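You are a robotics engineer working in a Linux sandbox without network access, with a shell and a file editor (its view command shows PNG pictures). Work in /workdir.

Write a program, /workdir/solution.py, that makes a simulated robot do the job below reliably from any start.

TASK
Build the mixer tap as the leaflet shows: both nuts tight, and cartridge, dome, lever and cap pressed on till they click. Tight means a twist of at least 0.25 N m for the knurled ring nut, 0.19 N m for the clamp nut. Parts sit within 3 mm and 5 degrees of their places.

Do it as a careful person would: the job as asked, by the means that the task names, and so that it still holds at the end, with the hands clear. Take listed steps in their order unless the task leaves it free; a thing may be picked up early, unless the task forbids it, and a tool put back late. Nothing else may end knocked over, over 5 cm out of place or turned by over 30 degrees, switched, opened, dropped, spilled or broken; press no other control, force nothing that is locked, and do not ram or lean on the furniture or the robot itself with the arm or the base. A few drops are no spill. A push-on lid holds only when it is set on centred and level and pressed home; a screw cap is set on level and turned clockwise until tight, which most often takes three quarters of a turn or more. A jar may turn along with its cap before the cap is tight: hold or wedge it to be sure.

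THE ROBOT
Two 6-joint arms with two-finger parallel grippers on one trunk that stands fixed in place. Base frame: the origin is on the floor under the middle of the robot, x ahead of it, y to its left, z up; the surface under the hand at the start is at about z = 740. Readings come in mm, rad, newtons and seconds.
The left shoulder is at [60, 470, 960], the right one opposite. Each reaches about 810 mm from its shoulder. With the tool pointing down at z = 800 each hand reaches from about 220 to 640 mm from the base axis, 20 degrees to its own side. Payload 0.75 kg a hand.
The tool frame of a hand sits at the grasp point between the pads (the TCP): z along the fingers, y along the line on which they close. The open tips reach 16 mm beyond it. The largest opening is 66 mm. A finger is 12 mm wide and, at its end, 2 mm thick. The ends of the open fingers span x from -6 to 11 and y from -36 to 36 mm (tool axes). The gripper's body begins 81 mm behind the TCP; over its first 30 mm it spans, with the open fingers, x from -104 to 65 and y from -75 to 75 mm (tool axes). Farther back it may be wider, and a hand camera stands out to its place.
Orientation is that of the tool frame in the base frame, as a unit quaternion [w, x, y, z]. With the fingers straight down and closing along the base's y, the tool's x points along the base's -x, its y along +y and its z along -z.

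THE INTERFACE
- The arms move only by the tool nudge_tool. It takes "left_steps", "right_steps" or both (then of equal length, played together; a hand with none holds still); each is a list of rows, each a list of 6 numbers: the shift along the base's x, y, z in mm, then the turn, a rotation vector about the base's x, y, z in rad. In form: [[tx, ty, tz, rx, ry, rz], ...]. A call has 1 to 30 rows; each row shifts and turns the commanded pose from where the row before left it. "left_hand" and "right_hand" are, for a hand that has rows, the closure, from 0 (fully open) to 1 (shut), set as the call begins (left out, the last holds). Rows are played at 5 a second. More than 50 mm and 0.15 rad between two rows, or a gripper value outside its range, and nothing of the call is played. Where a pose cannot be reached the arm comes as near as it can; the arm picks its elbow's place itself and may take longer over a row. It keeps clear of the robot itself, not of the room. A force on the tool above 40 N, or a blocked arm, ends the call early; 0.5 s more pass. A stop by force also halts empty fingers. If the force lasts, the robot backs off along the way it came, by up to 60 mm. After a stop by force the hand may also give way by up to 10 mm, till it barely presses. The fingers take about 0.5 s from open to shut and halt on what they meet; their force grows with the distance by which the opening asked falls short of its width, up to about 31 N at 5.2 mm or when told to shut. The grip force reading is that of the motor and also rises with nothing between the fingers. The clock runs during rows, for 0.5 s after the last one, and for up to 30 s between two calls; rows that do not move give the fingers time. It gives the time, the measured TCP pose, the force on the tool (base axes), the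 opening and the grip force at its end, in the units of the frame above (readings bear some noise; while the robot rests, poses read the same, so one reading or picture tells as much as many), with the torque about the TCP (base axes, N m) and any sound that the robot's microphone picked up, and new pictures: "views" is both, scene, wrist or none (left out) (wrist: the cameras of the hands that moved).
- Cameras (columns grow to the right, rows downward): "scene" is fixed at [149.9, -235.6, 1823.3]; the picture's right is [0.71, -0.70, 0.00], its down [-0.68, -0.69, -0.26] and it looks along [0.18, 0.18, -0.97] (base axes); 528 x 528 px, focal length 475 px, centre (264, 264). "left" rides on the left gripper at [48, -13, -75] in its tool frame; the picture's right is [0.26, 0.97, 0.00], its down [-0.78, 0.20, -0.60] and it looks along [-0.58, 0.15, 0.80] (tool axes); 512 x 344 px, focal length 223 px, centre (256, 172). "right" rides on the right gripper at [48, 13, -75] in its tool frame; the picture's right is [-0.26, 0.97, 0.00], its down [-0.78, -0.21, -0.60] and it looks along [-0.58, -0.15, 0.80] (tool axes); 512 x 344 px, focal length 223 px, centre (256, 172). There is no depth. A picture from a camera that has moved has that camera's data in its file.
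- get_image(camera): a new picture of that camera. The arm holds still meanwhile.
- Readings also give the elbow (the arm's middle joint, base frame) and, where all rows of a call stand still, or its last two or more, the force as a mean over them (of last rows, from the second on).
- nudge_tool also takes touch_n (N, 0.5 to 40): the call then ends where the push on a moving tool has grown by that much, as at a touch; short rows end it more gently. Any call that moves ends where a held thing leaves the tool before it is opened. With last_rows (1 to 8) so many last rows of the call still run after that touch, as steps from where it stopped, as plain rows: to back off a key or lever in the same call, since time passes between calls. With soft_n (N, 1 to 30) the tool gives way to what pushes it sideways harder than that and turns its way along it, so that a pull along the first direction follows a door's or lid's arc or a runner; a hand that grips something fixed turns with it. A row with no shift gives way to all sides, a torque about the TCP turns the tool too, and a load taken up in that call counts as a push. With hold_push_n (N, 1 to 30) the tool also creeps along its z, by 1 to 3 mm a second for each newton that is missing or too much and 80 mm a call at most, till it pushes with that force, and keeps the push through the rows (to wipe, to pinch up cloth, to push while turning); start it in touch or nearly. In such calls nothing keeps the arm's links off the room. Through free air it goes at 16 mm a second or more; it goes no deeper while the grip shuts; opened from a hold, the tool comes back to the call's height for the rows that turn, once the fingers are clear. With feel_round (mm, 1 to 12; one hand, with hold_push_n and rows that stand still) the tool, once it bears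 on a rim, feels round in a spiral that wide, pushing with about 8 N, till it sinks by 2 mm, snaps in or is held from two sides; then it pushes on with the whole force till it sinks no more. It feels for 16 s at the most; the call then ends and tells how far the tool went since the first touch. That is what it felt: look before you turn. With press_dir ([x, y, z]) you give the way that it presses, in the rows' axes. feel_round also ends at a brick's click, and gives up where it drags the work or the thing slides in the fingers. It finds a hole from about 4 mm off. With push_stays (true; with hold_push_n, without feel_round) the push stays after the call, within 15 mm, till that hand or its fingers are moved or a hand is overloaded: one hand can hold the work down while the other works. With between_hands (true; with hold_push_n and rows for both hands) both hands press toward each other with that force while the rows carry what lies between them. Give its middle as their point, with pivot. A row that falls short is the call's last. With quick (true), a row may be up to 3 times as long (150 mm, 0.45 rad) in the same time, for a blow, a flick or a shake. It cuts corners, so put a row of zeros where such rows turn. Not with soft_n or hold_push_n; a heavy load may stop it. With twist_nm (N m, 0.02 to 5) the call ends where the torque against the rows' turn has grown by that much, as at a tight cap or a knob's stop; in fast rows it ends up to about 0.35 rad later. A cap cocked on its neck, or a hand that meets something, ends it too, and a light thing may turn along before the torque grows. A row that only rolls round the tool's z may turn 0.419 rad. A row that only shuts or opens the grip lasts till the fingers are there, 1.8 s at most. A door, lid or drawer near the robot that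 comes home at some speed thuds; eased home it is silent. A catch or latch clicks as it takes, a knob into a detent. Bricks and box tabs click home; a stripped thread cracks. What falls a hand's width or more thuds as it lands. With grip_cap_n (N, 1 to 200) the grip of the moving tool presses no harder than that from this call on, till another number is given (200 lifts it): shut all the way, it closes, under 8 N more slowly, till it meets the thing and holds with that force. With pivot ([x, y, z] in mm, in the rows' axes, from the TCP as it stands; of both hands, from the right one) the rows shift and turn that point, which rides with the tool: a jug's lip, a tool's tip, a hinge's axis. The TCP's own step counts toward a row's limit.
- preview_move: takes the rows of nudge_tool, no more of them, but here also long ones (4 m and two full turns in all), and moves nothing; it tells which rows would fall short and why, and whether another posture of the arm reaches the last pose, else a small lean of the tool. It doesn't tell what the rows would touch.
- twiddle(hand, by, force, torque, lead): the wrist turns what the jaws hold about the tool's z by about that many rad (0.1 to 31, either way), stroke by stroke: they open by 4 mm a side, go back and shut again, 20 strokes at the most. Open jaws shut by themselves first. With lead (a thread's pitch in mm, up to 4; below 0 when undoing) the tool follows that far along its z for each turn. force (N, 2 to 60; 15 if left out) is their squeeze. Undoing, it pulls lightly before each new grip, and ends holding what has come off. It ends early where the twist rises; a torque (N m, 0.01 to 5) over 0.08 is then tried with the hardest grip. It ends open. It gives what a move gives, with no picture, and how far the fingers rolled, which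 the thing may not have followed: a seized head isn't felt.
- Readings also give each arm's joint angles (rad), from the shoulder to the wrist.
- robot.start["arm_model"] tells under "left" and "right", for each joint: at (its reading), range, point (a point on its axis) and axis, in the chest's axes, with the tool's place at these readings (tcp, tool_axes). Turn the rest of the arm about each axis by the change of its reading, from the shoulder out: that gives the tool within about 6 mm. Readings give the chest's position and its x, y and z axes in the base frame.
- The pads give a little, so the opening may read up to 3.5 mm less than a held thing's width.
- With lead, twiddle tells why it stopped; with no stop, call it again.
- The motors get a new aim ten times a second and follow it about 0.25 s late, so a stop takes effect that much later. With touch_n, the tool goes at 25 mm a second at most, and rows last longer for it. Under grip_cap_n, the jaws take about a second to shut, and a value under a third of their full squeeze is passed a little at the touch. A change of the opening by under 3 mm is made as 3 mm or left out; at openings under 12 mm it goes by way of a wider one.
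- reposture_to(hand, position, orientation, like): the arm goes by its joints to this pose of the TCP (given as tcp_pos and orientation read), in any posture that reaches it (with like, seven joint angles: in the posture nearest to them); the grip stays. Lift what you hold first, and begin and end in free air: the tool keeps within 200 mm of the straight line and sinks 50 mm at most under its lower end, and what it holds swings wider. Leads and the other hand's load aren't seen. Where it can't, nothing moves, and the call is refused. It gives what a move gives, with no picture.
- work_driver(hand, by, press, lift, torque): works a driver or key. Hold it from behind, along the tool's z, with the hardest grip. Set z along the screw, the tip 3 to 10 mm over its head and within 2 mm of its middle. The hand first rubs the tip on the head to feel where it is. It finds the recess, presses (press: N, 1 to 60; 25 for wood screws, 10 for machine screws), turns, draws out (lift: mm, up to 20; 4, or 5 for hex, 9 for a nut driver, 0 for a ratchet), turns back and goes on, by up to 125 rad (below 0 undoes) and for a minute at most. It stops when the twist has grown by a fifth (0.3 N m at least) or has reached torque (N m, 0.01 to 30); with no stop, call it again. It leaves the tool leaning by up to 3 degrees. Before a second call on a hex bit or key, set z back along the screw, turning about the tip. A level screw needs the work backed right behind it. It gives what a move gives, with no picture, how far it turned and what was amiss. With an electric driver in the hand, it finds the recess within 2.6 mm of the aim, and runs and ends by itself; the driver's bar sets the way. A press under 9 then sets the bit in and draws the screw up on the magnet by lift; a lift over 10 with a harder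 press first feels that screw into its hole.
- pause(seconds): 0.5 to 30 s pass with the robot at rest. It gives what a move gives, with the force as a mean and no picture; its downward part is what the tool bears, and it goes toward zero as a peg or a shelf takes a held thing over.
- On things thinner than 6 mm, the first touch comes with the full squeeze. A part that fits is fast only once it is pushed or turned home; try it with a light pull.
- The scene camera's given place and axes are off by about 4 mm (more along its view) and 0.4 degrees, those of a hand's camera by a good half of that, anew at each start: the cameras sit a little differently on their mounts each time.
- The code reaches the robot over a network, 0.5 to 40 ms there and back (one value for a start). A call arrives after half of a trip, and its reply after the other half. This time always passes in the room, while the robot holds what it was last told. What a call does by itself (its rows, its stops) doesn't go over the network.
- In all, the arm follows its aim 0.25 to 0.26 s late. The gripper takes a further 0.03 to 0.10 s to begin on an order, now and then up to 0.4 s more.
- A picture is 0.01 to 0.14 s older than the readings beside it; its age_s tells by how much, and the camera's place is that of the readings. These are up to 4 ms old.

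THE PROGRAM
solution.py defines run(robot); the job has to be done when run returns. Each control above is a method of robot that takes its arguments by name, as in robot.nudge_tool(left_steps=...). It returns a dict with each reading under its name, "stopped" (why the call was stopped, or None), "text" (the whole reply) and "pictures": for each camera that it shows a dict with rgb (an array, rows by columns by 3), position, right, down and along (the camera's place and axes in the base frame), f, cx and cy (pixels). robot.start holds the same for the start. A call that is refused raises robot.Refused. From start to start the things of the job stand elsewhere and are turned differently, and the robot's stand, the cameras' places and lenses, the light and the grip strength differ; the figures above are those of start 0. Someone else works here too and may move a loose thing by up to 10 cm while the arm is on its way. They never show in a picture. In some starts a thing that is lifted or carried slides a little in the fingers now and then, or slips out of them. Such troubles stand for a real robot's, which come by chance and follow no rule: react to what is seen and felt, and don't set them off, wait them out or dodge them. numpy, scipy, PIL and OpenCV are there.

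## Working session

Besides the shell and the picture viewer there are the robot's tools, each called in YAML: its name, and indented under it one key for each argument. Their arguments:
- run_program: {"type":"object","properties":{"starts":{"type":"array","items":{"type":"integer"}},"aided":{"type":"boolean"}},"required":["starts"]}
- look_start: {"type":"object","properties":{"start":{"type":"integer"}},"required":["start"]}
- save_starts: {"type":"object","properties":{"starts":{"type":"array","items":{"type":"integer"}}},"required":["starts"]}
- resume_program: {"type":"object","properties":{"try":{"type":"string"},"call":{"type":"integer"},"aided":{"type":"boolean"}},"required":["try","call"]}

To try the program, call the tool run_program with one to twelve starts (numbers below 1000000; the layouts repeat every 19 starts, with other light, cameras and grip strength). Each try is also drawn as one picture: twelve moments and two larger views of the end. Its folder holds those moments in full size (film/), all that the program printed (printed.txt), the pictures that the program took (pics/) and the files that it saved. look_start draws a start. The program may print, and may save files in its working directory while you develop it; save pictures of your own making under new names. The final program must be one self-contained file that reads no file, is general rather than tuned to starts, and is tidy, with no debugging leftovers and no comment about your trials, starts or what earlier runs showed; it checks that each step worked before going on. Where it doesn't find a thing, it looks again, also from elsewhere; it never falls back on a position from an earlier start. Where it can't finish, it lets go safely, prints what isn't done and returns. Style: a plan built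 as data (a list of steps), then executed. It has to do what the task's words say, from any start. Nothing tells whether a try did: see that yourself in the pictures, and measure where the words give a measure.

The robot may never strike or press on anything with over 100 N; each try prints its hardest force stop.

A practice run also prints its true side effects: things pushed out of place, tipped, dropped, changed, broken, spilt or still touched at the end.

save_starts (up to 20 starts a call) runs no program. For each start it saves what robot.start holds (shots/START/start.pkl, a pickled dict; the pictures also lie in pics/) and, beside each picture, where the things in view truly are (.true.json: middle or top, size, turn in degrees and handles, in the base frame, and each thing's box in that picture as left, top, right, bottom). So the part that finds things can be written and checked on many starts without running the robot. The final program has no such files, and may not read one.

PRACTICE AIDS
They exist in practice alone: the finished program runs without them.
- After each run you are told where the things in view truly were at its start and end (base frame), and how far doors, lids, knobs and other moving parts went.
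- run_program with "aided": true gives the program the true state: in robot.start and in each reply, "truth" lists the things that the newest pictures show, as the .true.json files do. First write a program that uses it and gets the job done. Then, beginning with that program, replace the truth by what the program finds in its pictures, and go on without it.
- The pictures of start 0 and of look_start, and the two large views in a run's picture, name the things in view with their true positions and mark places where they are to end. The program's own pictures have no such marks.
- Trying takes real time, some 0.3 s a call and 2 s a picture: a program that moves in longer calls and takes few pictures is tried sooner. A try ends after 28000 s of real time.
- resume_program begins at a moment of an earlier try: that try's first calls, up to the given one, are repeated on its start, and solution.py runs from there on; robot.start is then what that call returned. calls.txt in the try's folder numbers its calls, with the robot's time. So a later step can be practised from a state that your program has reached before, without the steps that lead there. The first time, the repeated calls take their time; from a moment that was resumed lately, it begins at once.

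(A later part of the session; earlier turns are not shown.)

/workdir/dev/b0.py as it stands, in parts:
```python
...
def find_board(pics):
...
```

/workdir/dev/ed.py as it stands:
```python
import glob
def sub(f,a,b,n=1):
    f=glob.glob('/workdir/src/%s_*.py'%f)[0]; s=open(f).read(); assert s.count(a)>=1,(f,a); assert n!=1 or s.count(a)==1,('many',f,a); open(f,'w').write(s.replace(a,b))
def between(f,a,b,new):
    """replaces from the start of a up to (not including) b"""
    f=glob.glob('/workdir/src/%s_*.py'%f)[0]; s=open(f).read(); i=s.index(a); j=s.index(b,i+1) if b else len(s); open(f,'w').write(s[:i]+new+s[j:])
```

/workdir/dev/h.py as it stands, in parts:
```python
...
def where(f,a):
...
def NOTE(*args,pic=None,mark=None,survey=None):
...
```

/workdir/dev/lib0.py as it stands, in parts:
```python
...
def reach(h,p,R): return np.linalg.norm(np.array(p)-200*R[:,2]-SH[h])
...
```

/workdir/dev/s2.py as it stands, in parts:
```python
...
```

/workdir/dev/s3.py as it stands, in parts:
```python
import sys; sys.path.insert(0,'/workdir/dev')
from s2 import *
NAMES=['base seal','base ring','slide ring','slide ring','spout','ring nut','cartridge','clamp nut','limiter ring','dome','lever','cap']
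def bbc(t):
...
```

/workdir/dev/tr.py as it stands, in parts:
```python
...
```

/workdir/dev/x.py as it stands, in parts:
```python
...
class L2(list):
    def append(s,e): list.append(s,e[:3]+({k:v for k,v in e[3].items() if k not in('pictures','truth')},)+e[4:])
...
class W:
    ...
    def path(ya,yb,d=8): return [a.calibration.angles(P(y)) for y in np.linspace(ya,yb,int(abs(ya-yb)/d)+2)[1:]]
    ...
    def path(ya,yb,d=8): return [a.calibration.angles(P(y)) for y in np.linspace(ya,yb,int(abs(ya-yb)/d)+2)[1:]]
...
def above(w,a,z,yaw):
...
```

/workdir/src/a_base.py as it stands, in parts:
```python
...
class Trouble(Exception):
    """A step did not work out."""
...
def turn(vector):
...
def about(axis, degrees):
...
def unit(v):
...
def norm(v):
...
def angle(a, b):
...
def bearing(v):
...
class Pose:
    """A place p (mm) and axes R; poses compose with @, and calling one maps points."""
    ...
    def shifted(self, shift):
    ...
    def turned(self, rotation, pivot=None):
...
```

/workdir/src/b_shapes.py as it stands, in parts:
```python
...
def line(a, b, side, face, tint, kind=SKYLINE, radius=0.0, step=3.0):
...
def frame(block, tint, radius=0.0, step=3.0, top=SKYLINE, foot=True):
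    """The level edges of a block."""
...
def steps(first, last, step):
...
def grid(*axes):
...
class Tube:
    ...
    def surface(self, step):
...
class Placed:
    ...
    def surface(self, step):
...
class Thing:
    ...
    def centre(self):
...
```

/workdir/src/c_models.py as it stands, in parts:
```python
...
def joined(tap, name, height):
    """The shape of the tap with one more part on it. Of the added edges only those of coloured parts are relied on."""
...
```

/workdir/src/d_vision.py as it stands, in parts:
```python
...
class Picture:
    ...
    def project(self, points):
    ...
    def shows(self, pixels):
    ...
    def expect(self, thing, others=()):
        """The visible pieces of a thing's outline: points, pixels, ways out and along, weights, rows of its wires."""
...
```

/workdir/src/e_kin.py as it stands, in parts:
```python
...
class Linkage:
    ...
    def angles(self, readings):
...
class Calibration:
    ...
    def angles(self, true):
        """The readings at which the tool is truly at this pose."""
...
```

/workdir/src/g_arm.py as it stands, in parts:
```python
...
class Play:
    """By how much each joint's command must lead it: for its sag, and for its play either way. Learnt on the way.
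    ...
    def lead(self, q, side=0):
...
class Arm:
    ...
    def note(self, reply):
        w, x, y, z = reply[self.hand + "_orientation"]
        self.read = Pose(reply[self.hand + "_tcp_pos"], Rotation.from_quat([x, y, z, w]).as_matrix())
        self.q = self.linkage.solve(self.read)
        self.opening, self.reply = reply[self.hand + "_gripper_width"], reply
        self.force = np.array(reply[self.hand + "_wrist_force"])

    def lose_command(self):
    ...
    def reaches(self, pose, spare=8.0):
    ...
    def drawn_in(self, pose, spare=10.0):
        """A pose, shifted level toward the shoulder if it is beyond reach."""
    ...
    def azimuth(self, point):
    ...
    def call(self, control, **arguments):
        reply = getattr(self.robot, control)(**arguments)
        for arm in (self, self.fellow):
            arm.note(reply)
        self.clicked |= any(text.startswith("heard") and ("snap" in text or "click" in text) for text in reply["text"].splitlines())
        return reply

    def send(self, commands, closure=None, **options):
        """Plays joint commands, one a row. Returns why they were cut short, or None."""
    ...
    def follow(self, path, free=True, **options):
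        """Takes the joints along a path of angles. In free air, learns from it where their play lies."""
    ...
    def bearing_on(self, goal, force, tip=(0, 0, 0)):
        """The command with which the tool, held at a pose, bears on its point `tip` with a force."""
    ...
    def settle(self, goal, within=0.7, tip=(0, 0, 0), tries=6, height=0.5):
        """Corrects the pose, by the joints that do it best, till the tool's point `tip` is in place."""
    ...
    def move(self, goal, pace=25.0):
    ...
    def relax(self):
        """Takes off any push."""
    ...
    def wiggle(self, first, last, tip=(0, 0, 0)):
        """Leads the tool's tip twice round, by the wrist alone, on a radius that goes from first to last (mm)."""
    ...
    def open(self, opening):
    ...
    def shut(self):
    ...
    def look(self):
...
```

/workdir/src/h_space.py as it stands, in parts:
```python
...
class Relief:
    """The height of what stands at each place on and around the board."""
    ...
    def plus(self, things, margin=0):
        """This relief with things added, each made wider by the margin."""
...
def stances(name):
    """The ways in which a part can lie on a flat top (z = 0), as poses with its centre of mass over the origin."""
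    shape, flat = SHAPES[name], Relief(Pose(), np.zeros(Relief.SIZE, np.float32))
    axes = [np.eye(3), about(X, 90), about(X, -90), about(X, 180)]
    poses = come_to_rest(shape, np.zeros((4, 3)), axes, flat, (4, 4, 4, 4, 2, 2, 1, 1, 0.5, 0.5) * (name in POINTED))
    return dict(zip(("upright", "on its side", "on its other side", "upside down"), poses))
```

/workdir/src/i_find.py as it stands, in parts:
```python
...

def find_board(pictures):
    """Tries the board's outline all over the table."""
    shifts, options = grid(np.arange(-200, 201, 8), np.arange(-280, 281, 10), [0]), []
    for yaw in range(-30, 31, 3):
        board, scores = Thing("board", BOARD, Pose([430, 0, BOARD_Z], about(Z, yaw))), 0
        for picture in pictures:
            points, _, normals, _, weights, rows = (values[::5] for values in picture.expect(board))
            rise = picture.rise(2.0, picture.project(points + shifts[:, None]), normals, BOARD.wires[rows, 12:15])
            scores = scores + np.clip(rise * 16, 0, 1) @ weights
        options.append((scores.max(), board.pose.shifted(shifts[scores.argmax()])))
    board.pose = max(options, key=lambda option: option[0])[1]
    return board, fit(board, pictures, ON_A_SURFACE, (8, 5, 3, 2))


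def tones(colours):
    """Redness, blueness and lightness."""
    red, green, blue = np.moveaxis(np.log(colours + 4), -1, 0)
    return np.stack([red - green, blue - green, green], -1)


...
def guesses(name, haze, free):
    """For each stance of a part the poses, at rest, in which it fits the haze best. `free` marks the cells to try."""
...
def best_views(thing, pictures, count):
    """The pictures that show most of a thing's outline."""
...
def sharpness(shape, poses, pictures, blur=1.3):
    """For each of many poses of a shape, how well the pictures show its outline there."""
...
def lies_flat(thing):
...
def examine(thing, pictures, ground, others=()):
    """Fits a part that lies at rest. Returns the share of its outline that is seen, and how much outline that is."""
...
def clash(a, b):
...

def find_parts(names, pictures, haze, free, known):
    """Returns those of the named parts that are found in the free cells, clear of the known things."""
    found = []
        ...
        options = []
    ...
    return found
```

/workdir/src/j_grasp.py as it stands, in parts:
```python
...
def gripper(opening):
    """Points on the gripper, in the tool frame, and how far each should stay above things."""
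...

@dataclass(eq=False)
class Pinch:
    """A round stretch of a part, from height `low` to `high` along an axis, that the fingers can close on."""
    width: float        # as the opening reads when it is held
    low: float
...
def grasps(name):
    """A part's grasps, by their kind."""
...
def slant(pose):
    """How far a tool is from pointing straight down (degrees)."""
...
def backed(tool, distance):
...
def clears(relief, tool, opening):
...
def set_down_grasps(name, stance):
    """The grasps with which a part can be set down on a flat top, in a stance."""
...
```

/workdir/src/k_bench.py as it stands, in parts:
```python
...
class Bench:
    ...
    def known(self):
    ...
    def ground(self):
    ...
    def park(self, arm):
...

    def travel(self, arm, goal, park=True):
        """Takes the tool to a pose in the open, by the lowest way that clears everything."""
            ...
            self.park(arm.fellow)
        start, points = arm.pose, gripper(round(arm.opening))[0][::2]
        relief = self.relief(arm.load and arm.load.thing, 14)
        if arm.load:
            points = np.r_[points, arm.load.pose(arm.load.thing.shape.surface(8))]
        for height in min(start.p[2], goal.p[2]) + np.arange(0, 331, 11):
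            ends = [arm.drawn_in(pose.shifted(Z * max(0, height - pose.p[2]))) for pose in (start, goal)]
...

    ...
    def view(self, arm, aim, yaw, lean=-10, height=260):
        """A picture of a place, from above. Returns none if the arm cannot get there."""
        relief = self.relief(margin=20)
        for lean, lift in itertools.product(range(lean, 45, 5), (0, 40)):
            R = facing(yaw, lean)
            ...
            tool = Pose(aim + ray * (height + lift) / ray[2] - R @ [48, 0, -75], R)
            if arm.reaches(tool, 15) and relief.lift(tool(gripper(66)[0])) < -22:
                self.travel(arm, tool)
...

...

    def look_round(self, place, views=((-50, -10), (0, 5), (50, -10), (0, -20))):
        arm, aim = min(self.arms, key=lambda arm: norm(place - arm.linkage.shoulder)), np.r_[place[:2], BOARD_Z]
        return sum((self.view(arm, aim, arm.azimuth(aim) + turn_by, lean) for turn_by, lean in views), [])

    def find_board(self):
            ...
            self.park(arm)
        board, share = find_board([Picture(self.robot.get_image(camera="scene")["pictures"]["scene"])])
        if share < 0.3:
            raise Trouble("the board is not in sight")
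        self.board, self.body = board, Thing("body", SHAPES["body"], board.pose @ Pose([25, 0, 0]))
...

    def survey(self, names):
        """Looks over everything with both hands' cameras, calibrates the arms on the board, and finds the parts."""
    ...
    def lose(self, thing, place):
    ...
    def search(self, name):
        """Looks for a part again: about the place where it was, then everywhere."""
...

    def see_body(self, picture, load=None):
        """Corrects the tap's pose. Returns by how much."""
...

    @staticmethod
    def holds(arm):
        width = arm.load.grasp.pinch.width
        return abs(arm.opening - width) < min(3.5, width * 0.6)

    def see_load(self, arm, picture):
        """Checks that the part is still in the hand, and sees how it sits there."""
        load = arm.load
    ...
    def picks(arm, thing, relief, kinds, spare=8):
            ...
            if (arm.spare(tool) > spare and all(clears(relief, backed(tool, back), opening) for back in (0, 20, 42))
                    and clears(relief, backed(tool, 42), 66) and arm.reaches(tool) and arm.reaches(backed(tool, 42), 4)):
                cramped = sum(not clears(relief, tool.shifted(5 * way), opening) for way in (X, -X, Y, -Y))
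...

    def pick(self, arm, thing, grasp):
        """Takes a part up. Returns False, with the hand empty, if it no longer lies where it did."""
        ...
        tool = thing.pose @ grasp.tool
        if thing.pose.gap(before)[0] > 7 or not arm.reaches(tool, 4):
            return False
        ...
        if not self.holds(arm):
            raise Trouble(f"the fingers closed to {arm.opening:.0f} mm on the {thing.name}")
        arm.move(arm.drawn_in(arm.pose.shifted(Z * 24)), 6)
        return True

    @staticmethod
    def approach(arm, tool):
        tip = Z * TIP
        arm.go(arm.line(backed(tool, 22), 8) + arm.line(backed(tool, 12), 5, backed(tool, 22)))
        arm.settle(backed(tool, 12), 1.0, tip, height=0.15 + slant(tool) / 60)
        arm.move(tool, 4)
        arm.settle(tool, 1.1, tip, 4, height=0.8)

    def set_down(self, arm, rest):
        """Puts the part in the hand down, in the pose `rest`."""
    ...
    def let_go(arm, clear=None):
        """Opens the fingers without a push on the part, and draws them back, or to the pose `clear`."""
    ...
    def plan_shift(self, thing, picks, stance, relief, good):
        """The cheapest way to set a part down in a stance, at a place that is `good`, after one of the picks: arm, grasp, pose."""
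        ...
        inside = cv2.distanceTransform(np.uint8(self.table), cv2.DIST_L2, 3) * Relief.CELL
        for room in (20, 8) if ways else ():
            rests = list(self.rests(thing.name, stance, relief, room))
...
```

View /tmp/a.png

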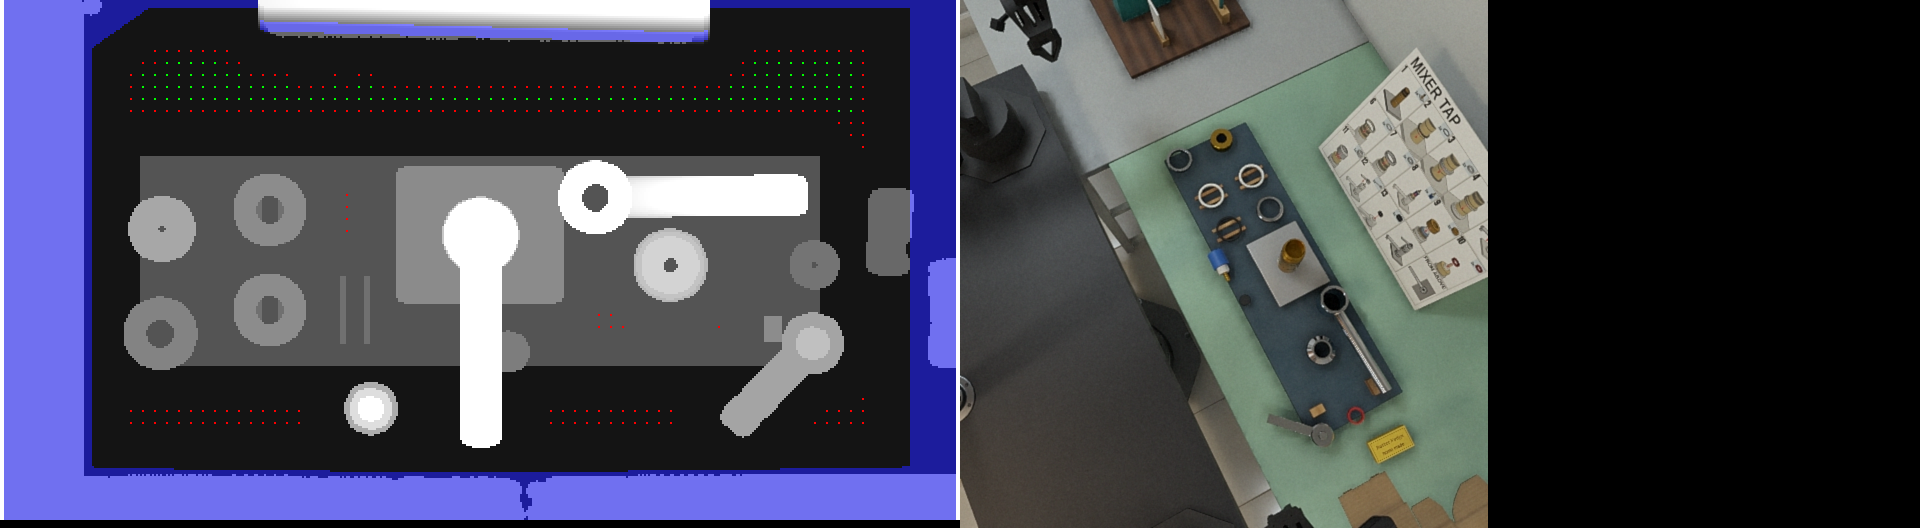

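```bash
cd /workdir/dev; cat > /tmp/e1.py <<'E'
import sys; sys.path.insert(0,'/workdir/dev')
from ed import *
# --- arm
sub('g','''        reply = getattr(self.robot, control)(**arguments)
        for arm in (self, self.fellow):
''','''        try:
            reply = getattr(self.robot, control)(**arguments)
        except self.robot.Refused as refusal:
            raise Trouble(f"a move of the {self.hand} arm was refused: {refusal}") from refusal
        for arm in (self, self.fellow):
''')
sub('g','''        self.force = np.array(reply[self.hand + "_wrist_force"])
''','''        self.force, self.torque = np.array(reply[self.hand + "_wrist_force"]), np.array(reply[self.hand + "_torque"])
''')
# --- finding
between('i','def find_board(pictures):','def tones(','''def seek(thing, pictures, shifts, yaws, blur):
    """Tries the outline of a thing that stands level at all shifts and yaws, and fits it. Returns the share that is seen."""
    start, options = thing.pose, []
    for yaw in yaws:
        thing.pose, scores = start.turned(about(Z, yaw)), np.zeros(len(shifts))
        for picture in pictures:
            points, _, normals, _, weights, rows = (values[::4] for values in picture.expect(thing))
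            rise = picture.rise(blur, picture.project(points + shifts[:, None]), normals, thing.shape.wires[rows, 12:15])
            scores += np.clip(rise * 8 * blur, 0, 1) @ weights
        options.append((scores.max(), thing.pose.shifted(shifts[scores.argmax()])))
    thing.pose = max(options, key=lambda option: option[0])[1]
    return fit(thing, pictures, ON_A_SURFACE, (8, 5, 3, 2))


''')
between('i','def find_parts(',None,'''def assign(options, names, things):
    """Chooses, from the options (share, amount of outline, thing), the parts with these names that stay clear of the things."""
    chosen = []
    for share, _, thing in sorted(options, key=lambda option: (0.3 - option[0]) * option[1] ** 0.4):
        wanted = names.count(thing.name) > sum(other.name == thing.name for _, other in chosen)
        if share > 0.3 and wanted and not any(clash(thing, other) for other in things + [other for _, other in chosen]):
            chosen.append((share, thing))
    for pair in itertools.combinations(range(len(chosen)), 2):
        a, b = (chosen[k] for k in pair)
        swapped = [max(((share, thing) for share, _, thing in options
                        if thing.name == named.name and norm((thing.centre - placed.centre)[:2]) < 8),
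                       key=lambda option: option[0], default=(-1, None)) for named, placed in ((a[1], b[1]), (b[1], a[1]))]
        if swapped[0][0] + swapped[1][0] > a[0] + b[0] + 0.01:
            chosen[pair[0]], chosen[pair[1]] = swapped
    return [thing for _, thing in chosen]


def find_parts(names, pictures, haze, free, known):
    """Returns those of the named parts that are found in the free cells, clear of the known things."""
    found = []
    for family in (COLOURS, POINTED, names, names):
        missing = [name for name in names if name in family]
        for thing in found:
            if thing.name in missing:
                missing.remove(thing.name)
        taken = np.uint8(Relief(haze.ground.board).plus(known[1:] + found, 4).heights > TABLE_Z)
        taken = cv2.drawContours(taken, cv2.findContours(taken, cv2.RETR_EXTERNAL, cv2.CHAIN_APPROX_SIMPLE)[0], -1, 1, -1)
        haze.shares[:BARE] *= free * (1 - taken)
        options = []
        for name in dict.fromkeys(missing):
            for pose in guesses(name, haze, free * (1 - taken)):
                thing = Thing(name, SHAPES[name], pose)
                if not any(clash(thing, other) for other in known[1:] + found):
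                    options.append((*examine(thing, best_views(thing, pictures, 5), haze.ground, known[:2]), thing))
        OPTIONS.extend(options)
        found += assign(options, missing, known[1:] + found)
    return found
''')
# --- grasps
sub('j','''

@dataclass(eq=False)
class Grasp:''','''TWINS = {"base ring": "ring nut", "ring nut": "base ring"}      # they look alike, but differ in width
# Where the finger tips, at this opening, can press on a part from above.
TOPS = {"cartridge": Pinch(14, 50.5, 50.5, 0), "dome": Pinch(34, 32, 32, 0), "lever": Pinch(26, 20, 20, 0), "cap": Pinch(4, 10.5, 10.5, 0)}
# Where the fingers take a part on the tap to swivel it.
HANDLES = {"spout": Pose([-140, 0, 49], DOWN), "lever": Pose([-85, 0, 28], DOWN)}


@dataclass(eq=False)
class Grasp:''')
# --- bench
sub('k','''    def travel(self, arm, goal, park=True):''','''    @staticmethod
    def bulk(arm):
        """Points on the gripper and on what it holds, in the tool frame."""
        points = gripper(round(arm.opening))[0][::2]
        return np.r_[points, arm.load.pose(arm.load.thing.shape.surface(8))] if arm.load else points

    def travel(self, arm, goal, park=True):''')
sub('k','''        start, points = arm.pose, gripper(round(arm.opening))[0][::2]
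        relief = self.relief(arm.load and arm.load.thing, 14)
        if arm.load:
            points = np.r_[points, arm.load.pose(arm.load.thing.shape.surface(8))]
''','''        start, points, relief = arm.pose, self.bulk(arm), self.relief(arm.load and arm.load.thing, 14)
''')
sub('k','''        relief = self.relief(margin=20)
        for lean, lift in itertools.product(range(lean, 45, 5), (0, 40)):''','''        relief = self.relief(arm.load and arm.load.thing, 20)
        for lean, lift in itertools.product(range(lean, 45, 5), (0, 40, 80)):''')
sub('k','relief.lift(tool(gripper(66)[0])) < -22','relief.lift(tool(self.bulk(arm))) < -22')
sub('k','''        arm, aim = min(self.arms, key=lambda arm: norm(place - arm.linkage.shoulder)), np.r_[place[:2], BOARD_Z]
        return sum(''','''        arm, aim = self.nearest(place), np.r_[place[:2], BOARD_Z]
        return sum(''')
sub('k','''    def look_round(self,''','''    def nearest(self, place):
        """The arm that is busy with a part, or else the one that is nearer to a place."""
        return min(self.arms, key=lambda arm: (arm.load is None, norm(place - arm.linkage.shoulder)))

    def look_round(self,''')
sub('k','''        board, share = find_board([Picture(self.robot.get_image(camera="scene")["pictures"]["scene"])])
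        if share < 0.3:
''','''        board = Thing("board", BOARD, Pose([430, 0, BOARD_Z]))
        scene = Picture(self.robot.get_image(camera="scene")["pictures"]["scene"])
        if seek(board, [scene], grid(steps(-200, 200, 8), steps(-280, 280, 10), [0]), range(-30, 31, 3), 2.0) < 0.3:
''')
between('k','    def see_body(','    @staticmethod\n    def holds','''    def see_body(self, pictures):
        """Corrects the tap's pose; its yaw only if the plate shows. Returns whether it is still about there."""
        seen, loads = Thing("body", self.body.shape, self.body.pose), [arm.load.thing for arm in self.arms if arm.load]
        outlines = [picture.expect(seen, loads) for picture in pictures]
        plate = sum(weights[norm((points - seen.pose.p)[:, :2]) > 50].sum() for points, *_, weights, _ in outlines)
        share = fit(seen, pictures, (4, 4, 0.01, 0.001, 0.001, 3 if plate > 30 else 0.01), (7, 4, 3, 2), loads)
        NOTE("body", share, "plate", plate, seen.pose.p - self.body.pose.p, bearing(seen.pose.R[:, 0]), pic=(pictures[0], [seen]))
        if share > 0.38:
            self.body.pose = seen.pose
        return share > 0.38

    def find_body(self):
        """Takes a good look at the tap, and seeks it round about if it has moved. Returns the pictures."""
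        pictures = []
        for views in (((-40, -10), (40, -10)), ((0, -20), (-80, -10), (80, -10))):
            pictures += self.look_round(self.body.pose([-30, 0, 0]), views)
            if pictures and self.see_body(pictures):
                return pictures
            seen = Thing("body", self.body.shape, self.body.pose)
            if pictures and seek(seen, pictures, grid(steps(-110, 110, 5), steps(-110, 110, 5), [0]), range(-44, 45, 4), 3.0) > 0.38:
                NOTE("sought body", seen.pose.p - self.body.pose.p, bearing(seen.pose.R[:, 0]), pic=(pictures[0], [seen]))
                self.body.pose = seen.pose
                return pictures
        raise Trouble("the tap is not in sight")

''')
sub('k','''clears(relief, backed(tool, 42), 66) and arm.reaches(tool) and arm.reaches(backed(tool, 42), 4)):''','''clears(relief, backed(tool, 42), 66) and arm.reaches(tool, 0) and arm.reaches(backed(tool, 42), 0)):''')
sub('k','''> 7 or not arm.reaches(tool, 4):''','''> 7 or not arm.reaches(tool, -1):''')
sub('k','''            raise Trouble(f"the fingers closed to {arm.opening:.0f} mm on the {thing.name}")
        arm.move(arm.drawn_in(arm.pose.shifted(Z * 24)), 6)
        return True
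''','''            raise Trouble(f"the fingers closed to {arm.opening:.0f} mm on the {thing.name}")
        twin = TWINS.get(thing.name)
        if twin and abs(arm.opening - PINCHES[twin][0].width) < abs(arm.opening - grasp.pinch.width) - 0.6:
            self.let_go(arm)
            for other in self.loose:
                other.name = TWINS.get(other.name, other.name)
                other.shape = SHAPES[other.name]
            return False
        arm.move(arm.drawn_in(arm.pose.shifted(Z * 24), min(10, arm.spare(tool))), 6)
        return True
''')
sub('k','for room in (20, 8) if ways else ():','for room in (20, 8, 2) if ways else ():')
E
python3 /tmp/e1.py
cat > /workdir/src/l_build.py <<'E'


# ---------------------------------------------------------------- building the tap

@dataclass(eq=False)
class Step:
    """One step of the plan. Heights are those of the part's foot over the body's foot (mm)."""
    title: str
    action: object
    part: str = None
    entry: float = 0    # where it first meets the tap
    catch: float = 0    # how far it goes without force
    seat: float = 0     # where it belongs


class Fitter(Bench):
    PITCH = 1.5                 # of both nuts' threads (mm)
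    ENOUGH, TIGHT = 0.3, 0.45   # the least twist that a nut must be felt to take, and the twist aimed at (N m)
    HOVER = 18                  # how far over the tap a part is brought
    # How choosy to be about a pick, from most to least: slack in its cost, margin to other things, reach to spare.
    DEMANDS = ((11, 4, 8), (50, 4, 8), (50, 1, 1))

    def __init__(self, robot, plan):
        super().__init__(robot)
        self.fittings = [step for step in plan if step.entry]
        self.finished = functools.reduce(lambda tap, step: joined(tap, step.part, step.seat), self.fittings, SHAPES["body"])
        self.turned, self.drag = 0, 0.2

    def seat(self, height):
        return self.body.pose @ Pose(Z * height)

    def fitting(self, name):
        return next(step for step in self.fittings if step.part == name)

    def attach(self, step, thing):
        self.loose.remove(thing)
        self.fittings.remove(step)
        self.body.shape = joined(self.body.shape, step.part, step.seat)

    # ---- getting a part to where it can be taken to the tap

    def look_at_all(self, _):
        self.find_board()
        self.survey([step.part for step in self.fittings])

    def mounts(self, step):
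        """For each arm and kind of grasp that suits for putting a part on the tap: the cost, and the best grasp of that kind."""
        options = {}
        for arm, (kind, variants) in itertools.product(self.arms, grasps(step.part).items()):
            for grasp in variants if kind[0] == 0 and abs(kind[1]) <= 35 else ():
                high, low = (self.seat(height) @ grasp.tool for height in (step.entry + self.HOVER, max(step.catch, 50)))
                if arm.spare(high) > 12 and arm.reaches(high) and arm.reaches(low) and clears(self.fixed, low, 66):
                    droop = abs(grasp.tool.R[1, 1]) * abs(SHAPES[step.part].centre[0]) / 3
                    poor_view = max(0, grasp.lean) / 2 + 10 * max(0, -grasp.tool.R[0, 0]) * (step.part == "lever")
                    cost = abs(grasp.lean) + abs(math.degrees(arm.calibration.angles(high)[5])) / 30 + droop + poor_view
                    if cost < options.get((arm, kind), [np.inf])[0]:
                        options[arm, kind] = cost, grasp
        if not options:
            raise Trouble("the tap is out of reach")
        return options

    def ready(self, thing, relief, mounts, spare):
        """The picks, with their whole cost, by which a part can go straight from where it stands onto the tap."""
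        if angle(thing.pose.z, Z) < 3 or angle(thing.pose.z, Z) < 15 and lies_flat(thing):
            for (arm, kind), (extra, _) in mounts.items():
                for cost, _, grasp in self.picks(arm, thing, relief, [kind], spare):
                    yield cost + extra, arm, grasp

    def later(self, thing, margin):
        """The relief around a part as it will be when the tap is complete."""
        return self.relief(thing, margin).plus([Thing("tap", self.finished, self.body.pose)], margin)

    def shift(self, thing, stance, relief, good, margin, spare):
        """Sets a part down in a stance at a place that is `good`. Returns False if there is no way to."""
        kinds, around = {grasp.kind for grasp in set_down_grasps(thing.name, stance)}, self.relief(thing, margin)
        picks = [pick for arm in self.arms for pick in self.picks(arm, thing, around, kinds, spare)]
        way = self.plan_shift(thing, picks, stance, relief, good)
        if way and self.pick(way[0], thing, way[1]):
            self.set_down(way[0], way[2])
        return way is not None

    def shift_nearer(self, thing, relief, fitters):
        """Brings a part a stage nearer to being ready. Returns False if there is no way to."""
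        standing = {grasp.kind for grasp in set_down_grasps(thing.name, "upright")}

        def handy(arms, most):
            return lambda there: any(cost < most for arm in arms for cost, *_ in self.picks(arm, there, relief, standing, 18))

        aims = [("upright", handy(fitters, 99)), ("upright", handy(self.arms, 10))]
        if thing.name not in POINTED and angle(thing.pose.z, Z) > 10:
            aims.append(("on its side", handy(self.arms, 99)))
        return any(self.shift(thing, stance, relief, good, *demand[1:]) for demand in self.DEMANDS[1:] for stance, good in aims)

    def prepare(self, step, around):
        """Shifts a part till it is ready to be fitted, given the relief `around` it. Returns the pick: arm, part, grasp."""
        options = self.mounts(step)
        least = min(cost for cost, _ in options.values())
        for _ in range(8):
            things = [thing for thing in self.loose if thing.name == step.part] or [self.search(step.part)]
            for slack, margin, spare in self.DEMANDS:
                mounts = {key: option for key, option in options.items() if option[0] < max(least, 17) + slack}
                picks = [(*pick, thing) for thing in things for pick in self.ready(thing, around(thing, margin), mounts, spare)]
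                if picks:
                    _, arm, grasp, thing = min(picks, key=lambda pick: pick[0])
                    return arm, thing, grasp
                reliefs = ((thing, around(thing, 7)) for thing in things)
                if any(self.shift(thing, "upright", relief, lambda there: any(self.ready(there, relief, mounts, 18)), margin, spare)
                       for thing, relief in reliefs):
                    break
            else:
                if not any(self.shift_nearer(thing, around(thing, 7), {arm for arm, _ in options}) for thing in things):
                    self.lose(things[0], things[0].centre)
                    raise Trouble(f"there is no way to take hold of the {step.part}")
        raise Trouble(f"the {step.part} could not be set ready")

    def stand_up(self, step):
        if any(thing.name == step.part and angle(thing.pose.z, Z) > 10 for thing in self.loose):
            self.prepare(self.fitting(step.part), self.later)

    def make_room(self, step):
        """Moves the parts that the spout would put out of reach."""
        way = Relief(self.board.pose).plus([Thing(step.part, SHAPES[step.part], self.seat(0))], 75)
        for thing in list(self.loose):
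            if thing.name != step.part and way.at(thing.centre) > TABLE_Z:
                self.prepare(self.fitting(thing.name), self.later)

    # ---- looking at what is on the tap

    def find_on_tap(self, step, pictures):
        """Seeks a part anywhere along the tap, level or askew. Returns its pose in the body's frame, or None."""
        shape, options = SHAPES[step.part], []
        if step.part in POINTED:
            turns = [about(Z, yaw) for yaw in sorted(np.arange(-180, 180, 2.5), key=abs)]
        else:
            turns = [np.eye(3)] + [about(about(Z, yaw) @ X, tilt) for yaw in range(0, 360, 30) for tilt in (14, 28)]
        heights = np.arange(step.seat, max(step.entry + 9, step.seat + 1), 2.5)
        poses = [self.seat(height) @ Pose(R[:, 2] * [7, 7, 0], R) for height in heights for R in turns]
        for k in [0, *np.argsort(-sharpness(shape, poses, pictures, 2.0))[:5]]:
            thing, level = Thing(step.part, shape, poses[k]), not k or step.part in POINTED
            share = fit(thing, pictures, (1, 1, 1, 1, 1, 5) if level else (2, 2, 2, 4, 4, 4), (5, 4, 3, 2), [self.body])
            options.append((share + 0.05 * (not k), thing))
        share, thing = max(options, key=lambda option: option[0])
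        NOTE("on tap?", step.part, share, self.body.pose.inv(thing.pose.p), angle(thing.pose.z, Z), bearing((self.body.pose.inv @ thing.pose).R[:, 0]), pic=(pictures[0], [thing, self.body]))
        return self.body.pose.inv @ thing.pose if share > (0.5 if step.part in COLOURS else 0.4) else None

    def fell_on(self, step):
        """Whether a part that left the fingers over the tap has slid to its place. If it hangs higher, it counts as loose."""
        place = self.last_seen.get(step.part)
        if place is None or norm((place - self.body.pose.p)[:2]) > 60:
            return False
        pose = self.find_on_tap(step, self.find_body())
        if pose is None:
            return False
        del self.last_seen[step.part]
        self.loose.append(Thing(step.part, SHAPES[step.part], self.body.pose @ pose))
        if step.action is not Fitter.drop_on and (pose.p[2] > step.catch + 3.5 or angle(pose.z, Z) > 8):
            return False
        self.attach(step, self.loose[-1])
        return True

    # ---- putting a part on

    def bring(self, step):
        """Fetches a part and holds it over the tap. Returns the arm, and the tool's pose for each height of the part."""
        for _ in range(4):
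            arm, thing, grasp = self.prepare(step, self.relief)
            if self.pick(arm, thing, grasp):
                break
        else:
            raise Trouble(f"the {step.part} could not be picked up")
        load = arm.load
        spin = self.mounts(step)[arm, grasp.kind][1].tool @ grasp.tool.inv

        def at(height):
            return self.seat(height) @ spin @ load.pose.inv

        for again in (False, True):
            self.travel(arm, arm.drawn_in(at(step.entry + self.HOVER), 3))
            picture = arm.look()
            self.see_load(arm, picture)
            if self.see_body([picture]) or again:
                break
            self.find_body()
        if not arm.reaches(at(step.entry + 7), 1):
            raise Trouble(f"the {step.part} sits askew in the fingers")
        arm.move(at(step.entry + 7), 5)
        arm.settle(at(step.entry + 7), 0.7, load.pose.p, height=0.25)
        NOTE("over", arm.hand, grasp.kind, slant(arm.pose), where(self, arm))
        return arm, at

    def height(self, arm):
        """Of the foot of the part in the hand."""
        if not self.holds(arm):
            raise Trouble(f"the {arm.load.thing.name} has slipped out of the {arm.hand} hand")
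        return self.body.pose.inv(arm.pose(arm.load.pose.p))[2]

    @staticmethod
    def bear_down(arm, goal, force, tip):
        command = arm.bearing_on(goal, -Z * force, tip)
        arm.send(list(np.linspace(arm.command, command, 4)[1:]) + [command] * 2)

    def lead_down(self, arm, at, goal):
        """Lowers the part in the hand onto the tap; where it catches, bears on it and feels round. Returns the height reached."""
        tip = arm.load.pose.p
        while self.height(arm) > goal + 2.5 and not self.clicked:
            before = self.height(arm)
            arm.follow(arm.line(at(max(goal - 2, before - 11)), 3), free=False)
            NOTE("lower", where(self, arm), arm.force)
            for force, first, last in ((9, 1, 3), (12, 2, 4), (15, 3, 6), (20, 1, 4)):
                if self.height(arm) < max(goal + 2.5, before - 4) or self.clicked:
                    break
                self.bear_down(arm, at(self.height(arm)), force, tip)
                if self.height(arm) > max(goal + 2.5, before - 4) and not self.clicked:
                    arm.wiggle(first, last, tip)
                NOTE("wiggle", force, where(self, arm), arm.force)
            if self.height(arm) > max(goal + 2.5, before - 4):
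                break
        return self.height(arm)

    def leave_on(self, arm, step):
        """Lets go of a part on the tap and lifts the hand clear of it."""
        thing, rise = arm.load.thing, step.entry + self.HOVER - self.height(arm)
        self.let_go(arm, arm.drawn_in(arm.pose.shifted(Z * rise), 3))
        return thing

    def drop_on(self, step):
        """The soft seal is held by its wall, hooked over the tube and let fall; the next ring takes it along if it hangs."""
        arm, at = self.bring(step)
        thing, clear = arm.load.thing, at(step.entry + self.HOVER)
        outward = unit((at(0).p - self.body.pose.p) @ np.outer(at(0).R[:, 1], at(0).R[:, 1]))

        def hooked(height):
            return at(height).turned(about(np.cross(outward, Z), 10), at(height)(Z * TIP)).shifted(outward * 1.2)

        arm.move(hooked(step.entry + 13), 4)
        arm.settle(hooked(step.entry + 13), 0.7, arm.load.pose.p, height=0.25)
        arm.follow(arm.line(hooked(step.catch), 2.5), free=False)
        NOTE("hooked", where(self, arm), arm.force)
        arm.load = None
        self.lose(thing, self.body.pose.p)
        arm.follow(arm.line(hooked(step.catch).shifted(outward * 3), 2), free=False, closure=1 - 11 / 66)
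        arm.send([arm.command] * 2)
        arm.follow(arm.line(clear.shifted(outward * 3), 5))
        arm.open(66)
        if not self.fell_on(step):
            raise Trouble("the seal has fallen off the tap")

    def slip_on(self, step):
        """Leads a part down as far as the hand can follow, and lets it slide the rest."""
        arm, at = self.bring(step)
        relief = self.fixed.plus([self.body])
        goal = next(height for height in np.arange(step.catch, step.entry + 9)
                    if clears(relief, at(height).shifted(Z * 1.5), arm.load.grasp.pinch.opening))
        reached = self.lead_down(arm, at, goal)
        if reached > goal + 3:
            raise Trouble(f"the {step.part} does not go on")
        thing = self.leave_on(arm, step)
        if reached < step.seat + 3.5:
            return self.attach(step, thing)
        self.lose(thing, self.body.pose.p)
        if not self.fell_on(step):
            raise Trouble(f"the {step.part} has not slid down to its place")

    def point(self, step):
        """Swivels the spout or the lever, by its far end, till it points to the front."""
        for _ in range(4):
            pose = self.find_on_tap(step, self.find_body())
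            if pose is None:
                raise Trouble(f"the {step.part} is not seen on the tap")
            yaw = bearing(pose.R[:, 0])
            if abs(yaw) < 1.5:
                return
            tools = [self.seat(step.seat) @ Pose(R=about(Z, k)) @ HANDLES[step.part] for k in steps(yaw, 0, 2)]
            arm = self.nearest(tools[0].p)
            if not all(arm.reaches(tool, 3) for tool in tools):
                raise Trouble(f"the {step.part} points out of reach")
            self.travel(arm, arm.drawn_in(backed(tools[0], 42)))
            self.approach(arm, tools[0])
            arm.shut()
            arm.follow([arm.calibration.angles(tool) for tool in tools], free=False)
            arm.settle(tools[-1], 1.0, Z * 8, 3, height=0.1)
            NOTE("pointed", arm.opening, arm.pose.p - tools[-1].p, arm.force)
            self.back_off(arm)
        raise Trouble(f"the {step.part} does not stay pointing to the front")

    @staticmethod
    def back_off(arm):
        arm.relax()
        arm.open(66)
        arm.move(arm.drawn_in(arm.pose.shifted(Z * 50), 3), 8)

    # ---- the parts that click

    @property
    def clicked(self):
        return any(arm.clicked for arm in self.arms)

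    def press_on(self, step):
        """Leads a part on and presses it, through the grip, till it clicks."""
        arm, at = self.bring(step)
        if self.lead_down(arm, at, step.catch) > step.catch + 4 and not self.clicked:
            raise Trouble(f"the {step.part} does not go on")
        for force in range(8, 33, 6):
            if not self.clicked:
                self.bear_down(arm, at(max(self.height(arm) - 1, step.seat)), force, arm.load.pose.p)
                NOTE("press", force, where(self, arm), arm.force)
        self.attach(step, self.leave_on(arm, step))

    def press_home(self, step):
        """If a part has not clicked yet, presses on its top with the finger tips."""
        if self.clicked:
            return
        if step.part in POINTED:
            self.point(step)
        else:
            self.find_body()
        top, arm = TOPS[step.part], self.nearest(self.body.pose.p)
        tools = (Pose(self.seat(step.seat).p) @ top.tool(arm.azimuth(self.body.pose.p), lean) for lean in range(0, 60, 5))
        tool = next(tool for tool in tools if arm.reaches(tool.shifted(Z * 30), 10))
        self.travel(arm, tool.shifted(Z * 30))
        arm.open(top.width)
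        self.approach(arm, tool.shifted(Z * (step.catch - step.seat + 3)))
        for force in range(9, 34, 6):
            if not self.clicked:
                self.bear_down(arm, tool, force, Z * TIP)
                NOTE("top press", force, arm.pose.p - tool.p, arm.force)
        arm.relax()
        arm.move(tool.shifted(Z * 30), 8)
        arm.open(66)
        if not self.clicked:
            raise Trouble(f"the {step.part} does not click")

    # ---- the nuts

    def start_nut(self, step):
        """Sets a nut on its thread and, bearing on it, gives it a first turn."""
        arm, at = self.bring(step)
        if self.lead_down(arm, at, step.catch) > step.catch + 8:
            raise Trouble(f"the {step.part} does not go on")
        turns = self.turns(arm, at(step.catch - 3), range(0, -181, -6))
        if turns:
            arm.follow([arm.calibration.angles(pose) for pose in turns], free=False, twist_nm=0.35)
        NOTE("started", len(turns) * 6, where(self, arm), arm.force)
        if self.height(arm) > step.catch + 3.5:
            raise Trouble(f"the {step.part} does not reach its thread")
        self.attach(step, self.leave_on(arm, step))
        self.turned = len(turns) * 6

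    def turns(self, arm, tool, degrees):
        """A tool's pose turned about the tap by each of the angles, for as long as the arm can follow."""
        poses = []
        for pose in (tool.turned(about(Z, k), self.body.pose.p) for k in degrees):
            jump = poses and abs(arm.calibration.angles(pose) - arm.calibration.angles(poses[-1])).max() > 1
            if jump or not (arm.reaches(pose, 10) and clears(self.fixed, pose, 66)):
                break
            poses.append(pose)
        return poses

    def stroke(self, step, arm):
        """The tool's poses, 6 degrees apart, for a long clockwise stroke on a nut."""
        height, options = max(step.seat, step.catch - self.turned / 360 * self.PITCH), []
        for lean in range(0, 36, 5):
            tool = Pose(self.seat(height + 1.5).p) @ PINCHES[step.part][0].tool(arm.azimuth(self.body.pose.p), lean)
            poses = self.turns(arm, tool, range(0, 145, 6))[::-1] + self.turns(arm, tool, range(0, -145, -6))[1:]
            options.append((min(len(poses), 19) - lean / 10, poses))
        poses = max(options, key=lambda option: option[0])[1]
        if len(poses) < 5:
            raise Trouble("the tap is out of reach")
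        return poses

    def tighten(self, step):
        """Turns a nut stroke by stroke till it is tight."""
        self.find_body()
        arm, expected = self.nearest(self.body.pose.p), (step.catch - step.seat) / self.PITCH * 360
        poses = self.stroke(step, arm)
        self.travel(arm, arm.drawn_in(poses[len(poses) // 2].shifted(Z * 50)))
        self.see_body([arm.look()])
        poses = self.stroke(step, arm)
        self.approach(arm, poses[len(poses) // 2])
        while self.turned < 2 * expected:
            poses = self.stroke(step, arm)
            now = min(range(len(poses)), key=lambda k: poses[k].gap(arm.pose)[1])
            arm.go([arm.calibration.angles(pose) for pose in poses[now::-2] + poses[:1]])
            arm.settle(poses[0], 0.9, Z * 12, 4)
            arm.shut()
            if abs(arm.opening - PINCHES[step.part][0].width) > 3.5:
                raise Trouble(f"the fingers closed to {arm.opening:.0f} mm on the {step.part}")
            if self.turn_nut(arm, [arm.calibration.angles(pose) for pose in poses]):
                self.back_off(arm)
                if self.turned < 0.55 * expected:
                    raise Trouble(f"the {step.part} jams on its thread")
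                return
            arm.relax()
            arm.open(66)
            self.see_body([arm.look()])
        raise Trouble(f"the {step.part} does not get tight")

    def twist(self, arm):
        """The twist on a nut, from the torque reading and from how far the springy wrist lags."""
        lag = (arm.command - arm.q - arm.play.lead(arm.q, 1))[5]
        return (arm.torque[2] - self.drag + lag * Play.STIFFNESS[5] / 1000 / -arm.pose.z[2]) / 2

    def turn_nut(self, arm, path):
        """Turns the nut in the fingers along a path; from where it resists, in small steps. Returns whether it is tight."""
        k, last, twists = 0, len(path) - 1, [0]
        while k < last and max(twists) < self.ENOUGH:
            if arm.follow(path[k + 1:], free=False, twist_nm=0.25):
                k, twists = max(k, min(range(last + 1), key=lambda k: abs(path[k][5] - arm.q[5]))), [0]
                while k < last and len(twists) < 4 and max(twists) < self.TIGHT:
                    k += 1
                    arm.follow(list(np.linspace(path[k - 1], path[k], 3)[1:]) + [path[k]], free=False)
                    twists.append(self.twist(arm))
                    NOTE("careful", self.turned + k * 6, "twist", twists[-1], arm.torque[2], arm.force)
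            else:
                k, self.drag = last, np.clip(arm.torque[2], 0.1, 0.3)
                NOTE("turn", self.turned + k * 6, "slant", slant(arm.pose), "twist", self.twist(arm), arm.torque[2], arm.force)
        self.turned += 6 * k
        return max(twists) >= self.ENOUGH

    # ---- the run of a step, mishaps, and the end

    def do(self, step, again):
        if again:
            self.recover()
        if step.entry:
            if not again:
                self.turned = 0
                for arm in self.arms:
                    arm.clicked = False
            if self.fell_on(step):
                return
        step.action(self, step)

    def recover(self):
        """Frees the hands: puts down what they hold, and draws them back."""
        for arm in self.arms:
            arm.relax()
            if arm.load and self.holds(arm):
                self.put_aside(arm)
                continue
            if arm.load:
                self.lose(arm.load.thing, arm.pose.p)
                arm.load = None
            arm.open(min(66, arm.opening + 12))
            if arm.pose.p[2] < 950:
                arm.follow(arm.line(arm.drawn_in(arm.pose.shifted(Z * 45), 3), 8))
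            arm.open(66)

    def put_aside(self, arm):
        thing = arm.load.thing
        thing.pose = arm.pose @ arm.load.pose
        for stance in stances(thing.name):
            way = self.plan_shift(thing, [(0, arm, arm.load.grasp)], stance, self.relief(thing, 7), lambda there: True)
            if way:
                return self.set_down(arm, way[2])
        raise Trouble(f"there is no room for the {thing.name}")

    def stand_back(self, _):
        for arm in self.arms:
            self.park(arm)


# ---------------------------------------------------------------- the plan

PLAN = [
    Step("find the parts", Fitter.look_at_all),
    Step("stand the cartridge up, so that it cannot roll", Fitter.stand_up, "cartridge"),
    Step("fit the base seal", Fitter.drop_on, "base seal", entry=128, catch=122, seat=14),
    Step("fit the base ring", Fitter.slip_on, "base ring", entry=128, catch=19, seat=19),
    Step("fit the lower slide ring", Fitter.slip_on, "slide ring", entry=128, catch=31, seat=31),
    Step("make room for the spout", Fitter.make_room, "spout"),
    Step("fit the spout", Fitter.slip_on, "spout", entry=128, catch=38, seat=38),
    Step("fit the upper slide ring", Fitter.slip_on, "slide ring", entry=128, catch=94, seat=94),
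    Step("start the ring nut", Fitter.start_nut, "ring nut", entry=128, catch=105.5, seat=101),
    Step("point the spout to the front", Fitter.point, "spout", seat=38),
    Step("tighten the ring nut", Fitter.tighten, "ring nut", catch=105.5, seat=101),
    Step("set the cartridge in", Fitter.press_on, "cartridge", entry=128, catch=107.5, seat=97.3),
    Step("click the cartridge home", Fitter.press_home, "cartridge", catch=107.5, seat=97.3),
    Step("start the clamp nut", Fitter.start_nut, "clamp nut", entry=166, catch=120.5, seat=116),
    Step("tighten the clamp nut", Fitter.tighten, "clamp nut", catch=120.5, seat=116),
    Step("fit the limiter ring", Fitter.slip_on, "limiter ring", entry=166, catch=137, seat=137),
    Step("set the dome on", Fitter.press_on, "dome", entry=166, catch=115, seat=114),
    Step("click the dome home", Fitter.press_home, "dome", catch=115, seat=114),
    Step("set the lever on", Fitter.press_on, "lever", entry=166, catch=153.3, seat=152),
    Step("click the lever home", Fitter.press_home, "lever", catch=153.3, seat=152),
    Step("set the cap on", Fitter.press_on, "cap", entry=179, catch=175, seat=174),
    Step("click the cap home", Fitter.press_home, "cap", catch=175, seat=174),
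    Step("take the hands away", Fitter.stand_back),
]
GIVE_UP = Step("free the hands", Fitter.stand_back)
ATTEMPTS = 4


def attempt(fitter, step, first=0):
    """Tries a step a few times. Returns whether it worked."""
    for count in range(first, ATTEMPTS):
        try:
            fitter.do(step, again=count > 0)
            return True
        except Trouble as trouble:
            print(f"{step.title}: {trouble}")
            NOTE("TROUBLE", trouble)
    return False


def carry_out(fitter, plan):
    for number, step in enumerate(plan):
        NOTE("STEP", step.title, mark=(fitter, PLAN.index(step)))
        if not attempt(fitter, step):
            attempt(fitter, GIVE_UP, first=1)
            print("not done:", "; ".join(step.title for step in plan[number:]))
            return
    print("the tap is built")


def run(robot):
    carry_out(Fitter(robot, PLAN), PLAN)
E
cd /workdir; export OMP_NUM_THREADS=1 OPENBLAS_NUM_THREADS=1; cat dev/s3.py | head -40; cat dev/b0.py | head -22
```

```text
import sys; sys.path.insert(0,'/workdir/dev')
from s2 import *
NAMES=['base seal','base ring','slide ring','slide ring','spout','ring nut','cartridge','clamp nut','limiter ring','dome','lever','cap']
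def bbc(t):
    P=t.shape.surface(4); return t.pose((P.min(0)+P.max(0))/2+[1.5*(t.name=='spout'),0,0])
def prep(s):
    pics,board,body,T,arms=D=cached(s); n=len(load(s)[0]['pics']['left'])
    for ps in (pics[:n],pics[n:]):
        tone=board_tone(ps,board)
        for p in ps: p.board_tone=tone
    ground=bare_ground(board.pose).plus([body]); haze=Haze(pics,ground); leaf=find_leaflet(haze)
    free=find_table(haze)*(widened(np.float32(leaf),3)<TABLE_Z+1)*(ground.heights<800)
    return D,haze,leaf,free
def report(s,found,T):
    out=[]
    for t in T:
        if t['name'] not in NAMES: continue
        c=[f for f in found if f.name==t['name']]; f=min(c,key=lambda f:norm(bbc(f)-t['centre'])) if c else None
        d=norm(bbc(f)-t['centre']) if f else 999; tl=angle(f.pose.z,Z) if f else 0
        if t['name'] in EITHER_WAY_UP: tl=min(tl,180-tl)
        o=[o for o in OPTIONS if o[2] is f]; rival=max([o2[0] for o2 in OPTIONS if o2[2].name==t['name'] and all(norm(o2[2].centre-g.centre)>15 for g in c)]+[0])
        bad=d>3 or abs(tl-t['tilt'])>4
        if bad:
            near=[o2[0] for o2 in OPTIONS if o2[2].name==t['name'] and norm(bbc(o2[2])-t['centre'])<6]
            out.append('\n   BAD %s d%.1f tilt %.0f/%d sh %.2f near %s'%(t['name'],d,tl,t['tilt'],o[0][0] if o else 0,np.round(near,2)))
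        elif o[0][0]<.55 or d>2.3: out.append('%s %.1f/%.2f/%.2f'%(t['name'],d,o[0][0],rival))
    for n in ('base ring','ring nut'):
        t=[t for t in T if t['name']==n][0]; out.append('|'+'/'.join('%.2f'%max([o[0] for o in OPTIONS if o[2].name==m and norm(o[2].centre-t['centre'])<6]+[0]) for m in ('base ring','ring nut')))
    print(s,' '.join(out))
if __name__=='__main__':
    ims=[]
    for s in map(int,sys.argv[1:]):
        t0=time.process_time(); (pics,board,body,T,arms),haze,leaf,free=prep(s); t1=time.process_time()
        OPTIONS.clear(); found=find_parts(NAMES,pics,haze,free,[board,body]); print('cpu %.1f %.1f'%(t1-t0,time.process_time()-t1),end=' '); report(s,found,T)
        im=np.clip(np.stack([haze.shares[PALE,3]+haze.shares[SCARLET,3]+haze.shares[YELLOW,4],haze.shares[PALE,3]+haze.shares[YELLOW,4]+haze.shares[BLACK,4],haze.shares[PALE,3]+haze.shares[AZURE,5]],-1)*200+(1-free[...,None])*[0,0,55],0,255).astype(np.uint8)
        for f in found: im.reshape(-1,3)[haze.ground.cells(f.pose(f.shape.wires[::3,:3]))]=(255,0,255)
        ims.append(cv2.resize(im[::-1,::-1],None,fx=1.4,fy=1.4))
    mont(ims,2)
import sys; sys.path.insert(0,'/workdir/dev')
from x import *
import tr
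def scan(thing,pictures,shifts,blur,every=1):
    scores=np.zeros(len(shifts))
    for p in pictures:
        points,_,normals,_,weights,rows=(v[::every] for v in p.expect(thing))
        rise=p.rise(p.slopes(blur),p.project(points+shifts[:,None]),normals,thing.shape.wires[rows,12:15])
        scores+=np.clip(rise*8*blur,0,1)@weights
    return scores
def find_board(pics):
    shifts=np.array(list(itertools.product(np.arange(-200,201,8),np.arange(-280,281,10),[0])),float)
    best=[]
    for yaw in range(-30,31,3):
        b=Thing('board',BOARD,Pose([430,0,756],about(Z,yaw))); s=scan(b,pics,shifts,2.0,5); best.append((s.max(),b.pose.shifted(shifts[s.argmax()])))
    s,pose=max(best,key=lambda e:e[0]); b=Thing('board',BOARD,pose)
    return b,fit(b,pics,ON_A_SURFACE,(8,5,3,2))
if __name__=='__main__':
  for s in range(19):
    st=pickle.load(open(f'/workdir/shots/{s}/start.pkl','rb')); t0=time.process_time()
    b,g=find_board([Picture(st['pictures']['scene'])]); T=[t for t in tr.load(s) if t['name']=='tap body'][0]
    print(s,'%.2f'%g,b.pose.p-np.array(T['centre'])+[25,0,64],np.degrees(turn_of(b.pose.R))[2].round(1),'%.1f'%(time.process_time()-t0))
```

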